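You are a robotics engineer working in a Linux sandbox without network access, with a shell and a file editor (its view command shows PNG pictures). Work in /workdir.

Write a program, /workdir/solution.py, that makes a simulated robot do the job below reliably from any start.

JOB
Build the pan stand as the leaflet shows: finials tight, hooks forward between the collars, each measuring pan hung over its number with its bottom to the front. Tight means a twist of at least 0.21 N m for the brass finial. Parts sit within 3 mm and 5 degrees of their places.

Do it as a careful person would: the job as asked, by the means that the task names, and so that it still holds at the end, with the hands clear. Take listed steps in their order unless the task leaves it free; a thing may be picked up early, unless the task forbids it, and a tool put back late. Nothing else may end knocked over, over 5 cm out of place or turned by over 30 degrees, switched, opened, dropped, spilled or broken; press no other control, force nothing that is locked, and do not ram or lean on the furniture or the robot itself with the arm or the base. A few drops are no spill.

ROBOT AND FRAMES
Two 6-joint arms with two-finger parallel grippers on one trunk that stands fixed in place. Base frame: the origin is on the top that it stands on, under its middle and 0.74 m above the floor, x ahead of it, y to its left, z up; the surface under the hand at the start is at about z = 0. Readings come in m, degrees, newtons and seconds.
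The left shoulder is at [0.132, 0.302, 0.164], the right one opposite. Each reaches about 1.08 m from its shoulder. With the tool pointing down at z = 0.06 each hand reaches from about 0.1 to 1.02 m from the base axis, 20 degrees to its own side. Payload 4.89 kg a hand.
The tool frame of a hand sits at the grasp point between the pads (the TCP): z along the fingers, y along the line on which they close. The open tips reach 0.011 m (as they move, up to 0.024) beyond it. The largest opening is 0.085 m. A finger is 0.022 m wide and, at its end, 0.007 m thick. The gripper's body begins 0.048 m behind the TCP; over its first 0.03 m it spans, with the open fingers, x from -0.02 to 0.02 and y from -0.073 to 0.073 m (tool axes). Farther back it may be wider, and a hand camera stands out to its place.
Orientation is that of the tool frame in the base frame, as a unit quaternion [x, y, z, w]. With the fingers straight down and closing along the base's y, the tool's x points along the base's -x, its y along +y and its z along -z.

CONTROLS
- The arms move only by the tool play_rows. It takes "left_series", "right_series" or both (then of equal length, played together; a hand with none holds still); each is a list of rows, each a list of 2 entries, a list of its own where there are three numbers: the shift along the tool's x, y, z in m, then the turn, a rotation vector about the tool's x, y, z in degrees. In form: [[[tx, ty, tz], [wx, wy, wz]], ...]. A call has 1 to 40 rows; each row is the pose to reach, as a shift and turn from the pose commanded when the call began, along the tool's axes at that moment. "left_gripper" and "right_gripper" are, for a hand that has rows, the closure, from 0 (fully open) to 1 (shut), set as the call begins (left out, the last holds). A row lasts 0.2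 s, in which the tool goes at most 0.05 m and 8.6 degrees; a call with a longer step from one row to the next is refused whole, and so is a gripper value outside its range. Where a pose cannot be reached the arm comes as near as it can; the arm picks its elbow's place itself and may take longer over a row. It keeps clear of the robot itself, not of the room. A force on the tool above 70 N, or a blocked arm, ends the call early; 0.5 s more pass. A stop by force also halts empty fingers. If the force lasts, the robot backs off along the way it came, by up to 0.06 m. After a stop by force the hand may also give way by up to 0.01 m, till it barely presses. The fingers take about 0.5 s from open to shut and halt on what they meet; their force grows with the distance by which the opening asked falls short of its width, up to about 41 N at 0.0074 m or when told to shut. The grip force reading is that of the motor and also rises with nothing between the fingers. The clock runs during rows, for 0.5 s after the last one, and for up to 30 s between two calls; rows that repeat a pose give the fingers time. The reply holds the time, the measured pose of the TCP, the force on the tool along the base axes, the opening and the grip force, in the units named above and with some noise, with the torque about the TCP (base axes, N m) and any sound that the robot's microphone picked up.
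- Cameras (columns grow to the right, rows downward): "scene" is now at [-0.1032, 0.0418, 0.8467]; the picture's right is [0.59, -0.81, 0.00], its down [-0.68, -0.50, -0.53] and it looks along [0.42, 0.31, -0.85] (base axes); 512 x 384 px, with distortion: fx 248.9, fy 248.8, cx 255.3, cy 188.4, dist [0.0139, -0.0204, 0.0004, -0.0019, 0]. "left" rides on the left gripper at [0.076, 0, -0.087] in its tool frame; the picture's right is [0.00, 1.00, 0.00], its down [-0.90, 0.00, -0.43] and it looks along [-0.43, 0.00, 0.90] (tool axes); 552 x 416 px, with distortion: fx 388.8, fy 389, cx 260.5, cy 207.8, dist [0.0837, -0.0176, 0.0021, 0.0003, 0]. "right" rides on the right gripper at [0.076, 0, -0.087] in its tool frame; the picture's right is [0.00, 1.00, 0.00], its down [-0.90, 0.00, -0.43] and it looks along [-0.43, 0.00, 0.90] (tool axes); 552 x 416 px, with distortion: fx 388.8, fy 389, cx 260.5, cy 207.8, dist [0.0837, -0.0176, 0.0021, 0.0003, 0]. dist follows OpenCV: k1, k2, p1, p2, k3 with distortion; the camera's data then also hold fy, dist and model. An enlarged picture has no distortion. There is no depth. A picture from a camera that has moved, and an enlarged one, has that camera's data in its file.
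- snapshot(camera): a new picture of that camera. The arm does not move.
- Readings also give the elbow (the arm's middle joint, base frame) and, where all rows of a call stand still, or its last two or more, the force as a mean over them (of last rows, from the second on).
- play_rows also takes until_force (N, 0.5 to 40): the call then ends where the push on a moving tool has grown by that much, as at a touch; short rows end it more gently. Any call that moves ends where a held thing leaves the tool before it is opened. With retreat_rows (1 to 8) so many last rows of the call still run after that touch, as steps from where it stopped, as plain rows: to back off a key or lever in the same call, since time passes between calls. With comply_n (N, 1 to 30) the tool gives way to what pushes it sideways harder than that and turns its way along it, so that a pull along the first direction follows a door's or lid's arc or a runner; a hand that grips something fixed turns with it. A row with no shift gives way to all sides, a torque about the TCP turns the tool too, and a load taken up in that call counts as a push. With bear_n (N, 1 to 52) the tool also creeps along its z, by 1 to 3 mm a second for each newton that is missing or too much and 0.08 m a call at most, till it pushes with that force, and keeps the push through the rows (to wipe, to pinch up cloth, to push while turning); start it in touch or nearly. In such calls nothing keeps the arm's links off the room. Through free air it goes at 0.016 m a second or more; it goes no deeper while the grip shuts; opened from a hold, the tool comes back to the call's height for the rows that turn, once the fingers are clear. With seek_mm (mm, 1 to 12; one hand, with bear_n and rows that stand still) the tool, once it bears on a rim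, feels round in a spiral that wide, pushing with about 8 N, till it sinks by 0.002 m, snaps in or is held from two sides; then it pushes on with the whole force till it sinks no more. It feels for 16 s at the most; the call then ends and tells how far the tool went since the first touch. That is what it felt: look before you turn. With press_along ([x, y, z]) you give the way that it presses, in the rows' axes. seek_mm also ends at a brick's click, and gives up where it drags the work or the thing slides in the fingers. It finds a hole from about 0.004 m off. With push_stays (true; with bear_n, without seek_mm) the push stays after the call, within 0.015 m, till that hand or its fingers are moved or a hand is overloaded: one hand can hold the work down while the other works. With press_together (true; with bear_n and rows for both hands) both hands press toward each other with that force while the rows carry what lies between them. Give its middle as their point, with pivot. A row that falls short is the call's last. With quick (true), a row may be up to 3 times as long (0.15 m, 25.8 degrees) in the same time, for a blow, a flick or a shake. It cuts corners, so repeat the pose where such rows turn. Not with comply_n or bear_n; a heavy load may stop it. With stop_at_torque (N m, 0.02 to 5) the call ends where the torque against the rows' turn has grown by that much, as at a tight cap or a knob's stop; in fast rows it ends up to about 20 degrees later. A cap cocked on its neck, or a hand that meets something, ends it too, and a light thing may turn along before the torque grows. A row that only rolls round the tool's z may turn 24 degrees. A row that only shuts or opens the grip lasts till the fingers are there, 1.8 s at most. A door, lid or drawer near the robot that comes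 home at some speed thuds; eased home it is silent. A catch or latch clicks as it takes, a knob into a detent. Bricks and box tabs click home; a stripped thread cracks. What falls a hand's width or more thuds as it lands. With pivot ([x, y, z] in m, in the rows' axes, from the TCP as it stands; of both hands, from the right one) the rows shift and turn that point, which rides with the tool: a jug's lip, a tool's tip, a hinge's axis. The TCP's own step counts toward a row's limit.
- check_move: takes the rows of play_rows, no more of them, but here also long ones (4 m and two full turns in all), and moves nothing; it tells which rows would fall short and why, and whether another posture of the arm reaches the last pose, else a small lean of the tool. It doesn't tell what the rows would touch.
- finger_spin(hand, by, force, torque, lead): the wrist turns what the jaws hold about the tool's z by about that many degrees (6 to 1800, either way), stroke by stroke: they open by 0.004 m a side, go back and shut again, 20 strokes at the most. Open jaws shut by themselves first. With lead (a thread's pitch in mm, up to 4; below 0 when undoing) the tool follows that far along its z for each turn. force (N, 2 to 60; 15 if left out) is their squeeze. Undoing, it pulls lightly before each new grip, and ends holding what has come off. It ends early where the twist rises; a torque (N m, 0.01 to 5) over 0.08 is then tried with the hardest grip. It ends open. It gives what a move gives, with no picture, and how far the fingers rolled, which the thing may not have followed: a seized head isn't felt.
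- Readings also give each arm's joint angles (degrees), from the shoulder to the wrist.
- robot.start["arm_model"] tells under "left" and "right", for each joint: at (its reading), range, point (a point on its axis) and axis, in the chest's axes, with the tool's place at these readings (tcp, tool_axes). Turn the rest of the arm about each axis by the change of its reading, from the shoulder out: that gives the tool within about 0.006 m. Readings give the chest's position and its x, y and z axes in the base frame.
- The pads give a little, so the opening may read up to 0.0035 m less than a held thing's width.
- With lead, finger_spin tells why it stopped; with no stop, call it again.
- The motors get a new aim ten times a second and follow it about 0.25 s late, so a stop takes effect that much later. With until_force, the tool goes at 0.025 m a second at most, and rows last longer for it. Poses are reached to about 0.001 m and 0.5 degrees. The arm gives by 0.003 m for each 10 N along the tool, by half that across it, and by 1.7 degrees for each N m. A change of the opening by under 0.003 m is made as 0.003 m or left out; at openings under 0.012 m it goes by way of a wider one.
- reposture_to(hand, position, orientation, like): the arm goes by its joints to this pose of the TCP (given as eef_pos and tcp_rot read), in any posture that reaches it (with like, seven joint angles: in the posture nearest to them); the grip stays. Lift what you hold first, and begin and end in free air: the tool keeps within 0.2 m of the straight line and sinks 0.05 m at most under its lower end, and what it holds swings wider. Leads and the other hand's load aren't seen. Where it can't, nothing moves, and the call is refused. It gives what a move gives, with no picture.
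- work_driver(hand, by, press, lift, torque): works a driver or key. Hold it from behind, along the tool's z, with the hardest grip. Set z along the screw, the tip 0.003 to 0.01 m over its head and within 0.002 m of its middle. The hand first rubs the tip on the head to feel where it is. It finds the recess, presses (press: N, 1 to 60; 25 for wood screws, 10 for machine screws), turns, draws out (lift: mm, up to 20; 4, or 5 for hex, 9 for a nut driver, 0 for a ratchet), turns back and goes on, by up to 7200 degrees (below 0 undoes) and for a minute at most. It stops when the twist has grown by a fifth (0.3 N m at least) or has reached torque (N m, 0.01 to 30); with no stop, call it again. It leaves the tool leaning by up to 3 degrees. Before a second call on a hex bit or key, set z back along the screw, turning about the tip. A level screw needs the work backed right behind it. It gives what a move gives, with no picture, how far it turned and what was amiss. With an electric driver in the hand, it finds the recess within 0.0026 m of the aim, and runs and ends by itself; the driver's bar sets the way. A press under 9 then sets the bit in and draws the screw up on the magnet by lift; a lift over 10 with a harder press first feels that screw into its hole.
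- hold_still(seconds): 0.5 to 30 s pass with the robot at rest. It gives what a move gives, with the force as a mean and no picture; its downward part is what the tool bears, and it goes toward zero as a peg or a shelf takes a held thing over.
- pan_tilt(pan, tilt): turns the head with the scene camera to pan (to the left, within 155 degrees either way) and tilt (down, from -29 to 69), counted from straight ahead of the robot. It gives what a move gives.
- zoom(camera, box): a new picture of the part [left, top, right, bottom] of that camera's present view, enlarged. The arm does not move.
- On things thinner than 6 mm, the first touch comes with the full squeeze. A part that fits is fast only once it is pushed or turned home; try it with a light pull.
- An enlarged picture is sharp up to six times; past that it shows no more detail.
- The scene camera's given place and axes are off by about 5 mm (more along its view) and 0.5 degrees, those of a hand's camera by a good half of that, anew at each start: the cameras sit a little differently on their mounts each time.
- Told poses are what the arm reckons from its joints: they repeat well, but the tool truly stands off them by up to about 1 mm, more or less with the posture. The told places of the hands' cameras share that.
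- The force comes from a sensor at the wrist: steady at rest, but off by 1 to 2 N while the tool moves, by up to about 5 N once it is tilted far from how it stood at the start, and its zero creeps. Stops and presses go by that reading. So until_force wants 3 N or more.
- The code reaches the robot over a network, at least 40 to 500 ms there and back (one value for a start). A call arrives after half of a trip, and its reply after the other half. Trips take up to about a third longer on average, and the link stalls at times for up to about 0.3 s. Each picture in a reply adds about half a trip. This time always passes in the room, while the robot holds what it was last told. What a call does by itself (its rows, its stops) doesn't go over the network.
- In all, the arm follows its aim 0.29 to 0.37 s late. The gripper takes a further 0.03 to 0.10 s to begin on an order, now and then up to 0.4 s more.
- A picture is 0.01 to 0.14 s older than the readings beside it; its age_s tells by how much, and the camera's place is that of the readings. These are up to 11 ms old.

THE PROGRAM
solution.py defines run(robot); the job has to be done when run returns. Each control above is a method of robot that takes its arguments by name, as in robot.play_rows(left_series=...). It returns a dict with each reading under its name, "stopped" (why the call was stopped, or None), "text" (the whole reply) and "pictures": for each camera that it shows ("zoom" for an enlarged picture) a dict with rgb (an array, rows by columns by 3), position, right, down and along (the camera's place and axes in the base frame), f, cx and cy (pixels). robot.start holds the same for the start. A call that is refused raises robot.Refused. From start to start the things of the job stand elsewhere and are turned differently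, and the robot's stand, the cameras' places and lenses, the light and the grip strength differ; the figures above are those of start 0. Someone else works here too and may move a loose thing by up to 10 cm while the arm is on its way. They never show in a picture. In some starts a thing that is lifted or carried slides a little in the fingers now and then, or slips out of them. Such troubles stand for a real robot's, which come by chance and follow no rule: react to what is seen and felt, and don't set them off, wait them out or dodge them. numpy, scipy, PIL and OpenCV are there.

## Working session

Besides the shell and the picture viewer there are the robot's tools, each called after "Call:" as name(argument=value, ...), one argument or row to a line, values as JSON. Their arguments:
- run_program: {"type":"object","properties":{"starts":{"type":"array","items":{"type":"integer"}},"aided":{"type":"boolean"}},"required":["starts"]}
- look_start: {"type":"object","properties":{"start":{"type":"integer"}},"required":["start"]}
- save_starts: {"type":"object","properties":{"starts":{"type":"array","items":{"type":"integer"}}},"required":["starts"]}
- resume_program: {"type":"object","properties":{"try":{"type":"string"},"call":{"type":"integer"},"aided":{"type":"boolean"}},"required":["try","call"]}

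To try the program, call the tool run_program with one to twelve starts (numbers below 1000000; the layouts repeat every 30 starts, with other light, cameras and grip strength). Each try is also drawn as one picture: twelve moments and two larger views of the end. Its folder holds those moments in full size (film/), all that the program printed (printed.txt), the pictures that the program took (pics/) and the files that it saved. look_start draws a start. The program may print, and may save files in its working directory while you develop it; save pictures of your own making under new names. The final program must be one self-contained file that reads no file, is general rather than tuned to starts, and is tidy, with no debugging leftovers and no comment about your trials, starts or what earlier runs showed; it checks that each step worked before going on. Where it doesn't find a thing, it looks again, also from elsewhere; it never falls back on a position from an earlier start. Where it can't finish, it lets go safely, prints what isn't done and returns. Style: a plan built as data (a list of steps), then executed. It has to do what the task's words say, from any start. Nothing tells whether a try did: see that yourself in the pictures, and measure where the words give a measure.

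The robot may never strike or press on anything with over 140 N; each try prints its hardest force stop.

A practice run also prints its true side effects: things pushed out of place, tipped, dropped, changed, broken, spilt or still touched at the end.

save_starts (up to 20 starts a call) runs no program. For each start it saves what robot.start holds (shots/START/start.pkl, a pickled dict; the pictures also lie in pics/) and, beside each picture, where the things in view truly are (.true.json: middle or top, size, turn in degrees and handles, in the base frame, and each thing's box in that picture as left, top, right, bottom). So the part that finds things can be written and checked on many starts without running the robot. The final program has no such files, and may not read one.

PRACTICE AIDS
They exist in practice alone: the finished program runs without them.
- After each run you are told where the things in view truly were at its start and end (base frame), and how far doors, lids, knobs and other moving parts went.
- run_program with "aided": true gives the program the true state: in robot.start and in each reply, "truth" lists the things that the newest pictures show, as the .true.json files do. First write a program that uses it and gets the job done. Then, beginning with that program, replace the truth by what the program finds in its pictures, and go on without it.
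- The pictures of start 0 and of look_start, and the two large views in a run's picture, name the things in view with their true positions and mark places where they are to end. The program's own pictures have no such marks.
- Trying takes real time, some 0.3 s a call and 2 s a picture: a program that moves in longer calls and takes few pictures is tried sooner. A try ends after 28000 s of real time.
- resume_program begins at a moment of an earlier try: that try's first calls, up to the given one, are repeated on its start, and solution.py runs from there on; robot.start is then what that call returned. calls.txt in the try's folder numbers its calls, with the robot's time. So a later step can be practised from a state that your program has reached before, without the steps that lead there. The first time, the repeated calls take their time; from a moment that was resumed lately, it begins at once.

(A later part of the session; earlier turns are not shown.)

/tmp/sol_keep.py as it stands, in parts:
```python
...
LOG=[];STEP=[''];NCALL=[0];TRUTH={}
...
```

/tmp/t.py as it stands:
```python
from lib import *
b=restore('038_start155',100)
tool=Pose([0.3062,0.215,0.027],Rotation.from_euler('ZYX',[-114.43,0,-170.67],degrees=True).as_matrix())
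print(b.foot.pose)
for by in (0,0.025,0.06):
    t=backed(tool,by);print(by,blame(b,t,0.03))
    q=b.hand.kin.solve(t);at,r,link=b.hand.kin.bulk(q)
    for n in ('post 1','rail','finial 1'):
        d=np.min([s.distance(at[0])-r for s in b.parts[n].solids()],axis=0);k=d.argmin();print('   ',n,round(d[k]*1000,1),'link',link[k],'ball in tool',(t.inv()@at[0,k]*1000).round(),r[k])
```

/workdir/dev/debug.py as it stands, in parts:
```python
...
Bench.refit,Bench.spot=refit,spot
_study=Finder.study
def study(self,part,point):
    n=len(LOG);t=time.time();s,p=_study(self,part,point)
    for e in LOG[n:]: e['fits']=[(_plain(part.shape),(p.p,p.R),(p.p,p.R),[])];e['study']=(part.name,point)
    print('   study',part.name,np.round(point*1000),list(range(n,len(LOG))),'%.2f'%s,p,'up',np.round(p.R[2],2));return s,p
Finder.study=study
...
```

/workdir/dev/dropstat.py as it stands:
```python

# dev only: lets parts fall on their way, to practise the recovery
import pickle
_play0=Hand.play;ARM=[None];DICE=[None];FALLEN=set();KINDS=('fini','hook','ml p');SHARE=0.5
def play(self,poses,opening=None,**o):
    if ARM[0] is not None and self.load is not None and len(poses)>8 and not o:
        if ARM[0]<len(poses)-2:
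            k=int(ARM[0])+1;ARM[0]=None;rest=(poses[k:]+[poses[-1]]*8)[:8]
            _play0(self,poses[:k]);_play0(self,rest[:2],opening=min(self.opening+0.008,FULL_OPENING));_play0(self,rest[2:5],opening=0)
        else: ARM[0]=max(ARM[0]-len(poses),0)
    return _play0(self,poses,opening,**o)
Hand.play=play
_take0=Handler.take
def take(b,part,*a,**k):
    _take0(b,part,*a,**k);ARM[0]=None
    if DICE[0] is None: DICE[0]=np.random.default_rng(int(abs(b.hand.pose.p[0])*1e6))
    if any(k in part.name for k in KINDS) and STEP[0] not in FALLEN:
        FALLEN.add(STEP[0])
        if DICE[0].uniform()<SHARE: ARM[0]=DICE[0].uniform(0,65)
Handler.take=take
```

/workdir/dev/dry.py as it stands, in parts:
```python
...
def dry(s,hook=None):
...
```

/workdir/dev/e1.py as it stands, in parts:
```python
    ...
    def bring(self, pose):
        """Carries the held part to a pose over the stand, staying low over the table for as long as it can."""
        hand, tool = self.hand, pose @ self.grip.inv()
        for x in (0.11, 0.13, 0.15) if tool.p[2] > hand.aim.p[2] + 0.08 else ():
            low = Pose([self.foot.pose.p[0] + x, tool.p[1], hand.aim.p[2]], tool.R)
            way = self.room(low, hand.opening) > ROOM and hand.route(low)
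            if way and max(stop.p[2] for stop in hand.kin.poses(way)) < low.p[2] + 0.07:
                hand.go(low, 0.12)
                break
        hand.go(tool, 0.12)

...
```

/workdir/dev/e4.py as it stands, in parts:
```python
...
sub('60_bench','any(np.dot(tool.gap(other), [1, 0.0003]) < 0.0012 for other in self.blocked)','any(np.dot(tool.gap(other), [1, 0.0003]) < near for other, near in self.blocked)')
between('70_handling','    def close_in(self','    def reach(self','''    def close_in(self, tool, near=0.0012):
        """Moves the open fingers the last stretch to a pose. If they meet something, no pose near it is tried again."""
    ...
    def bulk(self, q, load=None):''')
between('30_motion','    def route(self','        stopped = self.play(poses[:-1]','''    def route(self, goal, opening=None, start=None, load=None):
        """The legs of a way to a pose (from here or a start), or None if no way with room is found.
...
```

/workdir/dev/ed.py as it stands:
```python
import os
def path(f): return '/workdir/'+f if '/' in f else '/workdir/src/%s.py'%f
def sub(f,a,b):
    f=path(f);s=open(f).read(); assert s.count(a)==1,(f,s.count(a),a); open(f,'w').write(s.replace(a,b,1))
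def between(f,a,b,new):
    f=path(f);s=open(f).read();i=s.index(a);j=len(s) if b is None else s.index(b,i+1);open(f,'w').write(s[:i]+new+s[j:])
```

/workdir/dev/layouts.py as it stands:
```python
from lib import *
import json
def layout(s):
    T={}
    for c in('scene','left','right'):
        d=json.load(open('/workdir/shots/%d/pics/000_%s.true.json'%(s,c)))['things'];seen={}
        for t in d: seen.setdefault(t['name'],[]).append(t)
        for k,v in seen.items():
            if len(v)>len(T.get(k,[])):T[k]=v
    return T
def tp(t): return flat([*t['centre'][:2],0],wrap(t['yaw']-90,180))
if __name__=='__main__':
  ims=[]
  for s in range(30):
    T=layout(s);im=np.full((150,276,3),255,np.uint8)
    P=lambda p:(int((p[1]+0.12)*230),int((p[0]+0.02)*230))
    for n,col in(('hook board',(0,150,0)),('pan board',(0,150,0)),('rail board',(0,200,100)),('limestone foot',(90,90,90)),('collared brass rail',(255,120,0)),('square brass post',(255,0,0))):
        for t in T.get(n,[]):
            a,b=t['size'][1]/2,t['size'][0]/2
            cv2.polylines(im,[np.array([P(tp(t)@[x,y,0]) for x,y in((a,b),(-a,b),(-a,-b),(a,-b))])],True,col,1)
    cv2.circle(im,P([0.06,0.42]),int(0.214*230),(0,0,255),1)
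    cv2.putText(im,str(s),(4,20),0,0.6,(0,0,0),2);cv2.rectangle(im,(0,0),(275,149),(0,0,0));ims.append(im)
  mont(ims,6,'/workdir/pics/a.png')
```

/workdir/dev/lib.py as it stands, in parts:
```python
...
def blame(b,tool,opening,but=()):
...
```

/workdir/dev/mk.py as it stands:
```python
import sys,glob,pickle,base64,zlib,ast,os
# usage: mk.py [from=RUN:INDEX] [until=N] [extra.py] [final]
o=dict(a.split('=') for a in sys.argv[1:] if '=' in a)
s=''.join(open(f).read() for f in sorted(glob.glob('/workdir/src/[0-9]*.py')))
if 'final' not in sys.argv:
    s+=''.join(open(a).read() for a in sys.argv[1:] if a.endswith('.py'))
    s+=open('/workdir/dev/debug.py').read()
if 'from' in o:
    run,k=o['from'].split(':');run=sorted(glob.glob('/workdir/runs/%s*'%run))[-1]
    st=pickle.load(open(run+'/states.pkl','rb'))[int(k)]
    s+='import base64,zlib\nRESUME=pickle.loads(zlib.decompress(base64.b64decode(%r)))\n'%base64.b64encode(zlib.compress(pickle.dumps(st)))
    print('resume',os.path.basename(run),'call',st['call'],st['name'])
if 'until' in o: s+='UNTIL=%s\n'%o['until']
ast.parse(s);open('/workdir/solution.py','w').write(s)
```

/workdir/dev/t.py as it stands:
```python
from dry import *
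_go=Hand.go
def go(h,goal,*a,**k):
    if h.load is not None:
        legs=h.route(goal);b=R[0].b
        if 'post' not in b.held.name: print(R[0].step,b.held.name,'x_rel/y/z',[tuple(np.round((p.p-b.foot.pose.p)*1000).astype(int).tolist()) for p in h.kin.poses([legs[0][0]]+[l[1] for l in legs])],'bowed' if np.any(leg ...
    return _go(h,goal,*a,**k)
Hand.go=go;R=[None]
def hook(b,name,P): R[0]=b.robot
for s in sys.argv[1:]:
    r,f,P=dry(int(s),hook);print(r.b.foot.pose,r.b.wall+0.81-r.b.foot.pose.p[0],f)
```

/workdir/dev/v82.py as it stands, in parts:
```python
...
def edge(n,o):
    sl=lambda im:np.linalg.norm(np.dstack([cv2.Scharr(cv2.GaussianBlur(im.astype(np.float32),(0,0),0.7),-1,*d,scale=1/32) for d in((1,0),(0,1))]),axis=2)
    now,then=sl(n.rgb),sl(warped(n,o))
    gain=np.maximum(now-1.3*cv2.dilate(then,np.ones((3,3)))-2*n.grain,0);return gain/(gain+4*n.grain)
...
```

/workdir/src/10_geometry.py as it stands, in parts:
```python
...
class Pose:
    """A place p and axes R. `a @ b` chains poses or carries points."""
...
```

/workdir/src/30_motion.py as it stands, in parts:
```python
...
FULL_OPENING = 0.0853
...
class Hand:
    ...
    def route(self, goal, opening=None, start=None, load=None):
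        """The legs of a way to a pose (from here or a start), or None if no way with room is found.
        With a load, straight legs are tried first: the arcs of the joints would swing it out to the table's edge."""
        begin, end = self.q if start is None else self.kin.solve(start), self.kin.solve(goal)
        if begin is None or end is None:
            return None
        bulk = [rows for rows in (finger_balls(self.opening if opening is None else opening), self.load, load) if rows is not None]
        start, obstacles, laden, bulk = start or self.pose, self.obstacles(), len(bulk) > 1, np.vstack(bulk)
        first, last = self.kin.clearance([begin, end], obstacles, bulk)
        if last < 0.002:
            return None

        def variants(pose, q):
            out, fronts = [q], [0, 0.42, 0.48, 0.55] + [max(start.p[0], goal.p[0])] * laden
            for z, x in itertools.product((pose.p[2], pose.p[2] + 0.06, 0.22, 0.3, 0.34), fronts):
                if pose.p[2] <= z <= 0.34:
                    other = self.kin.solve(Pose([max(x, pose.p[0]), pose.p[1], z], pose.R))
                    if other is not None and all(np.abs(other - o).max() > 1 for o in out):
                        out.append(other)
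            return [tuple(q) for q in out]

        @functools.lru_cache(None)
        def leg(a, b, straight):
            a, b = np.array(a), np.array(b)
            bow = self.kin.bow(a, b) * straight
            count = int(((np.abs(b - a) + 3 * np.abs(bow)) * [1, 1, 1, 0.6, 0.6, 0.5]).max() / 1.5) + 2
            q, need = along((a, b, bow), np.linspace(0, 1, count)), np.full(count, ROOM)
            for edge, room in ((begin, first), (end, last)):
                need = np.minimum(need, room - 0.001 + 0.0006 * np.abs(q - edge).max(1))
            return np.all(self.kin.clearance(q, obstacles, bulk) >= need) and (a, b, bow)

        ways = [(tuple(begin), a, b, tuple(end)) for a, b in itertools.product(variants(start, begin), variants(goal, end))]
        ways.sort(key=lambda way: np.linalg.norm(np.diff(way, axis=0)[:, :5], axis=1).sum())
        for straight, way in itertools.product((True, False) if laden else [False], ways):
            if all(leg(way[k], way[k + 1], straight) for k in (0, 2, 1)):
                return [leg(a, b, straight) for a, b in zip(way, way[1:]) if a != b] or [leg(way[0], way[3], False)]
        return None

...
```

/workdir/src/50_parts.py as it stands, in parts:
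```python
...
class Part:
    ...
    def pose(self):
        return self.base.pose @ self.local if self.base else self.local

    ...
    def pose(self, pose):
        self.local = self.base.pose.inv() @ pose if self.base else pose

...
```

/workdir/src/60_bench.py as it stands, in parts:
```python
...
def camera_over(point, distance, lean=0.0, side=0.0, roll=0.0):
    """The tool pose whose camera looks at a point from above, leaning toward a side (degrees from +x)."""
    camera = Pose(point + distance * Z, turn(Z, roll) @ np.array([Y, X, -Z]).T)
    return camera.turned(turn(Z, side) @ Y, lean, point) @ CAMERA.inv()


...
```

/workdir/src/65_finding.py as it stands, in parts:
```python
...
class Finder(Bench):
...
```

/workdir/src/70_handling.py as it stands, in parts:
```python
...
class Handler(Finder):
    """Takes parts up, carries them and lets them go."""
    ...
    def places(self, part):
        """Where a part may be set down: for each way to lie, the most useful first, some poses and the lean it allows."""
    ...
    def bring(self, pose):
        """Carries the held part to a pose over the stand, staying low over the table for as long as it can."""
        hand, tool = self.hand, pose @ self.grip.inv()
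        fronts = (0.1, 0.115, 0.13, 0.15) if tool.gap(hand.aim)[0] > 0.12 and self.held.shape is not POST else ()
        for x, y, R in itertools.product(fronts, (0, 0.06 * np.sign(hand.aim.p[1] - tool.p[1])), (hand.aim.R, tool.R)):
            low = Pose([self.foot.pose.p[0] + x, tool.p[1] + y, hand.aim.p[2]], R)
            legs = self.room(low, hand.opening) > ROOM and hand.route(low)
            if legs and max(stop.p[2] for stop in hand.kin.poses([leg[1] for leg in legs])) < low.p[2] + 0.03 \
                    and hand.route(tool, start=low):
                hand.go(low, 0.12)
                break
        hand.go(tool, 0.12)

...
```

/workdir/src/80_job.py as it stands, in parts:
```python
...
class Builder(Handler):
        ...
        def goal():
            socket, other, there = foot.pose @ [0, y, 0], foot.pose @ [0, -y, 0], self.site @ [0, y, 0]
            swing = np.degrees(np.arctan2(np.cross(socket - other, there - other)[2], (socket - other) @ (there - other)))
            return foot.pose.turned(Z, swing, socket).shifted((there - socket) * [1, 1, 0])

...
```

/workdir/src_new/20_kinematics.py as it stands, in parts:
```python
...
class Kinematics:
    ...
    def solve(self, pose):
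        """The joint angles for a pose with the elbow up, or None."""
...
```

```bash
cd /workdir/dev; cat > e5.py <<'EOF'
from ed import *
between('30_motion','        def variants(pose, q):','        @functools.lru_cache(None)','''        places, front = {}, max(start.p[0], goal.p[0])
        fronts = (0, front, front + 0.025, front + 0.06, 0.55) if laden else (0, 0.42, 0.48, 0.55)

        def variants(pose, q):
            out = {tuple(q): pose.p}
            for z, x in itertools.product((pose.p[2], pose.p[2] + 0.025 * laden, pose.p[2] + 0.06, 0.22, 0.3, 0.34), fronts):
                place = np.array([max(x, pose.p[0]), pose.p[1], z])
                if pose.p[2] <= z <= 0.34 and all(np.abs(place - other).max() > 0.01 for other in out.values()):
                    other = self.kin.solve(Pose(place, pose.R))
                    if other is not None:
                        out[tuple(other)] = place
            places.update(out)
            return out

        def cost(way):
            if not laden:
                return np.linalg.norm(np.diff(way, axis=0)[:, :5], axis=1).sum()
            stops = np.array([places[q] for q in way])
            return np.linalg.norm(np.diff(stops, axis=0), axis=1) @ (1 + 5 * (stops[1:, 2] + stops[:-1, 2])) + 5 * stops[:, 0].max()

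''')
sub('30_motion','''        ways.sort(key=lambda way: np.linalg.norm(np.diff(way, axis=0)[:, :5], axis=1).sum())
        for straight, way in itertools.product((True, False) if laden else [False], ways):''','''        for straight, way in itertools.product((True, False) if laden else [False], sorted(ways, key=cost)):''')
sub('30_motion','''        With a load, straight legs are tried first: the arcs of the joints would swing it out to the table's edge."""''','''        A load is kept low and away from the table's edge, on straight legs if that can be done."""''')
sub('70_handling','< low.p[2] + 0.03','< low.p[2] + 0.07')
EOF
python3 e5.py; python3 t.py 10 2>&1 | cut -c1-200 & python3 t.py 26 > /tmp/t2.txt 2>&1; wait;  cut -c1-200 /tmp/t2.txt
```

```text
rail rail x_rel/y/z [(82, 70, 92), (100, 11, 92)] bowed yaw 97
rail rail x_rel/y/z [(100, 11, 92), (14, 11, 298)] bowed yaw 95
finial 1 finial 1 x_rel/y/z [(127, -380, 88), (130, -207, 88)] bowed yaw -0
finial 1 finial 1 x_rel/y/z [(130, -207, 88), (130, -207, 148), (39, -147, 289)] bowed yaw -0
finial 2 finial 2 x_rel/y/z [(130, -280, 97), (125, -370, 97)] bowed yaw -0
finial 2 finial 2 x_rel/y/z [(122, -370, 88), (147, -370, 88), (147, 111, 88), (100, 111, 88)] bowed yaw -0
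finial 2 finial 2 x_rel/y/z [(100, 111, 88), (125, 111, 88), (100, 171, 289), (11, 171, 289)] bowed yaw -0
hook 1 hook 4 x_rel/y/z [(32, -264, 131), (100, -162, 131)] bowed yaw -90
hook 1 hook 4 x_rel/y/z [(100, -162, 131), (125, -162, 220), (29, -102, 291)] bowed yaw -85
hook 2 hook 3 x_rel/y/z [(32, -312, 131), (100, -312, 131), (125, -30, 191), (100, -30, 131)] bowed yaw -90
hook 2 hook 3 x_rel/y/z [(100, -30, 131), (100, -30, 220), (23, -30, 291)] bowed yaw -85
hook 3 hook 2 x_rel/y/z [(32, -362, 130), (100, -362, 130), (160, 40, 130), (100, 40, 130)] bowed yaw -90
hook 3 hook 2 x_rel/y/z [(100, 40, 130), (100, 40, 190), (17, 40, 290)] bowed yaw -85
hook 4 hook 1 x_rel/y/z [(32, -410, 130), (100, -410, 130), (160, 112, 130), (100, 112, 130)] bowed yaw -85
hook 4 hook 1 x_rel/y/z [(100, 112, 130), (100, 112, 190), (10, 112, 290)] bowed yaw -85
25 ml pan 25 ml pan x_rel/y/z [(-26, 287, 92), (100, 287, 117), (100, -86, 92)] bowed yaw -2
25 ml pan 25 ml pan x_rel/y/z [(100, -86, 92), (124, -86, 160)] bowed yaw -2
40 ml pan 40 ml pan x_rel/y/z [(135, 385, 91), (135, 385, 116), (100, -16, 91)] bowed yaw -2
40 ml pan 40 ml pan x_rel/y/z [(100, -16, 91), (118, -16, 154)] bowed yaw -2
60 ml pan 60 ml pan x_rel/y/z [(-23, 385, 90), (100, 385, 115), (100, 56, 90)] bowed yaw -2
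60 ml pan 60 ml pan x_rel/y/z [(100, 56, 90), (112, 56, 151)] bowed yaw -2
80 ml pan 80 ml pan x_rel/y/z [(135, 285, 89), (100, 127, 89)] bowed yaw -2
80 ml pan 80 ml pan x_rel/y/z [(100, 127, 89), (105, 127, 148)] bowed yaw -2
[353. 415.   0.] mm [5. 0. 0.] deg 0.2300000000000001 []
rail rail x_rel/y/z [(139, 4, 90), (100, 13, 90)] bowed yaw -69
rail rail x_rel/y/z [(100, 13, 90), (13, 13, 296)] bowed yaw -79
finial 1 finial 1 x_rel/y/z [(130, -435, 88), (150, -205, 88)] bowed yaw -0
finial 1 finial 1 x_rel/y/z [(150, -205, 88), (150, -205, 148), (55, -145, 289)] bowed yaw -0
finial 2 finial 2 x_rel/y/z [(135, -314, 75), (132, -421, 75)] bowed yaw 30
finial 2 finial 2 x_rel/y/z [(126, -425, 88), (186, -425, 88), (126, 169, 88), (100, 169, 88)] bowed yaw -0
finial 2 finial 2 x_rel/y/z [(100, 169, 88), (100, 169, 148), (-6, 169, 289)] bowed yaw -0
hook 1 hook 4 x_rel/y/z [(50, -308, 131), (100, -158, 156), (100, -158, 131)] bowed yaw -79
hook 1 hook 4 x_rel/y/z [(100, -158, 131), (100, -158, 220), (100, -98, 291), (39, -98, 291)] bowed yaw -79
hook 2 hook 3 x_rel/y/z [(44, -358, 130), (130, -358, 130), (155, -29, 130), (130, -29, 130)] bowed yaw -79
hook 2 hook 3 x_rel/y/z [(130, -29, 130), (130, -29, 190), (26, -29, 290)] bowed yaw -79
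hook 3 hook 2 x_rel/y/z [(38, -405, 130), (160, -19, 130), (100, -19, 130)] bowed yaw -79
hook 3 hook 2 x_rel/y/z [(100, -19, 130), (125, -19, 155), (12, 41, 315), (12, 41, 290)] bowed yaw -79
hook 4 hook 1 x_rel/y/z [(32, -453, 130), (100, -453, 130), (160, 52, 130), (100, 52, 130)] bowed yaw -79
hook 4 hook 1 x_rel/y/z [(100, 52, 130), (100, 52, 190), (-1, 112, 290)] bowed yaw -79
25 ml pan 25 ml pan x_rel/y/z [(-36, 275, 92), (100, 275, 117), (100, -75, 92)] bowed yaw 4
25 ml pan 25 ml pan x_rel/y/z [(100, -75, 92), (133, -75, 160)] bowed yaw 4
40 ml pan 40 ml pan x_rel/y/z [(125, 373, 91), (125, 373, 116), (100, -6, 91)] bowed yaw 4
40 ml pan 40 ml pan x_rel/y/z [(100, -6, 91), (121, -6, 154)] bowed yaw 4
60 ml pan 60 ml pan x_rel/y/z [(-33, 373, 90), (100, 373, 115), (100, 65, 90)] bowed yaw 4
60 ml pan 60 ml pan x_rel/y/z [(100, 65, 90), (106, 65, 151)] bowed yaw 4
80 ml pan 80 ml pan x_rel/y/z [(125, 273, 89), (100, 135, 89)] bowed yaw 4
80 ml pan 80 ml pan x_rel/y/z [(100, 135, 89), (92, 135, 148)] bowed yaw 4
[313. 477.   0.] mm [11.  0.  0.] deg 0.24 []
```

```bash
cd /workdir/dev; cat > t2.py <<'EOF'
from dry import *
_lr=Finder.look_round
def lr(b):
    _lr(b)
    if len(b.before)<6:
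        first, last = (b.parts[name].pose.p[1] for name in ('hook board', 'pan board'))
        points = np.linspace([b.wall + 0.63, last, 0], [b.wall + 0.63, first - 0.1, 0], 6)
        print(b.foot.pose,b.wall,[np.round(v.tool.p,2) for v in b.before],file=sys.stderr)
        for k,p in enumerate(points): print(p,[blame(b,camera_over(p,d,l),FULL_OPENING) for l in (9+11*(k%2),28,0) for d in (0.42,0.37)],file=sys.stderr)
        raise SystemExit
Finder.look_round=lr
dry(int(sys.argv[1]))
EOF
python3 t2.py 11 2>&1 | cut -c1-250 & python3 t2.py 16 > /tmp/t2.txt 2>&1; wait;  cut -c1-250 /tmp/t2.txt
```

```text
[259. 570.   0.] mm [1. 0. 0.] deg -0.27999999999999997 [array([0.43, 0.59, 0.3 ]), array([0.48, 0.44, 0.28]), array([0.43, 0.28, 0.3 ]), array([0.48, 0.12, 0.28])]
[0.35  0.905 0.   ] ['post 1 -6, self 18', 'post 1 -5, self 18', 'post 1 -3, self 4', 'post 1 -4, self 2', 'post 1 -0, self 29', 'post 1 -0, self 29']
[0.35  0.748 0.   ] ['post 1 6, self 21', 'post 1 4, self 19', 'post 1 12, self 21', 'post 1 9, self 18', 'post 1 -6', 'post 1 -6']
[0.35  0.592 0.   ] ['post 1 19', 'post 1 18', 'post 1 28', 'post 1 30', 'post 1 8', 'post 1 8']
[0.35  0.435 0.   ] ['', '', '', '', '', '']
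[0.35  0.279 0.   ] ['', '', '', '', '', '']
[0.35  0.122 0.   ] ['', '', '', '', '', '']
[280.1 563.6   0. ] mm [14.83  0.    0.  ] deg -0.27599999999999997 [array([0.53, 0.75, 0.26]), array([0.43, 0.6 , 0.3 ]), array([0.49, 0.44, 0.28]), array([0.43, 0.28, 0.3 ]), array([0.49, 0.13, 0.28])]
[0.354 0.905 0.   ] ['post 1 -7, self 18', 'post 1 -7, self 18', 'post 1 -2, self 4', 'post 1 -3, self 2', 'post 1 -3, self 29', 'post 1 -3, self 29']
[0.354 0.75  0.   ] ['post 1 7, self 21', 'post 1 6, self 19', 'post 1 13, self 21', 'post 1 11, self 18', 'post 1 -7', 'post 1 -7']
[0.354 0.595 0.   ] ['post 1 21', 'post 1 20', 'post 1 28', 'post 1 29', 'post 1 9', 'post 1 9']
[0.354 0.44  0.   ] ['', '', '', '', '', '']
[0.354 0.285 0.   ] ['', '', '', '', '', '']
[0.354 0.13  0.   ] ['', '', '', '', '', '']
```

```bash
cd /workdir/dev; cat > e5.py <<'EOF'
from ed import *
sub('dev/debug.py',"'up',np.round(p.R[2],2));return s,p","'up',p and np.round(p.R[2],2),'mid',p and np.round(p@part.middle*1000),true_of(part,LOG[n:],point));return s,p")
sub('dev/debug.py',"    for e in LOG[n:]: e['fits']=","    for e in LOG[n:] if p else (): e['fits']=")
sub('dev/debug.py',"_study=Finder.study\n","""def true_of(part,entries,point=None):
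    key={'hook':'saddle','fini':'finial','post':'post','rail':'brass rail'}.get(part.name[:4],'measuring')
    T={tuple(t['centre']):t for e in entries for t in e['truth'] or [] if key in t['name'] and (t['centre'][2]<0.1 or key=='post') and (point is None or np.linalg.norm(t['centre']-point)<0.1)}
    return ' '.join('TRUE(%.0f %.0f %.0f t%s)'%(*np.array(c)*1000,t['tilt']) for c,t in T.items())
_changes=Finder.changes
def changes(self,part):
    n=len(LOG);r=_changes(self,part);print('   changes',n,true_of(part,LOG[n:]));return r
Finder.changes=changes
_gone=Handler.gone
def gone(self,part):
    r=_gone(self,part)
    if r: print('   GONE',part.name,len(LOG)-1)
    return r
Handler.gone=gone
_study=Finder.study
""")
sub('dev/dropstat.py',"KINDS=('fini','hook','ml p');SHARE=0.5","SHARE={'post':0.17,'rail':0.2,'fini':0.3,'hook':0.2,'ml p':0.3}")
sub('dev/dropstat.py',"    if any(k in part.name for k in KINDS) and STEP[0] not in FALLEN:","    if STEP[0] not in FALLEN:")
sub('dev/dropstat.py',"DICE[0].uniform()<SHARE:","DICE[0].uniform()<next(v for k,v in SHARE.items() if k in part.name):")
EOF
python3 e5.py; python3 mk.py dropstat.py
```

```text
(no output)
```

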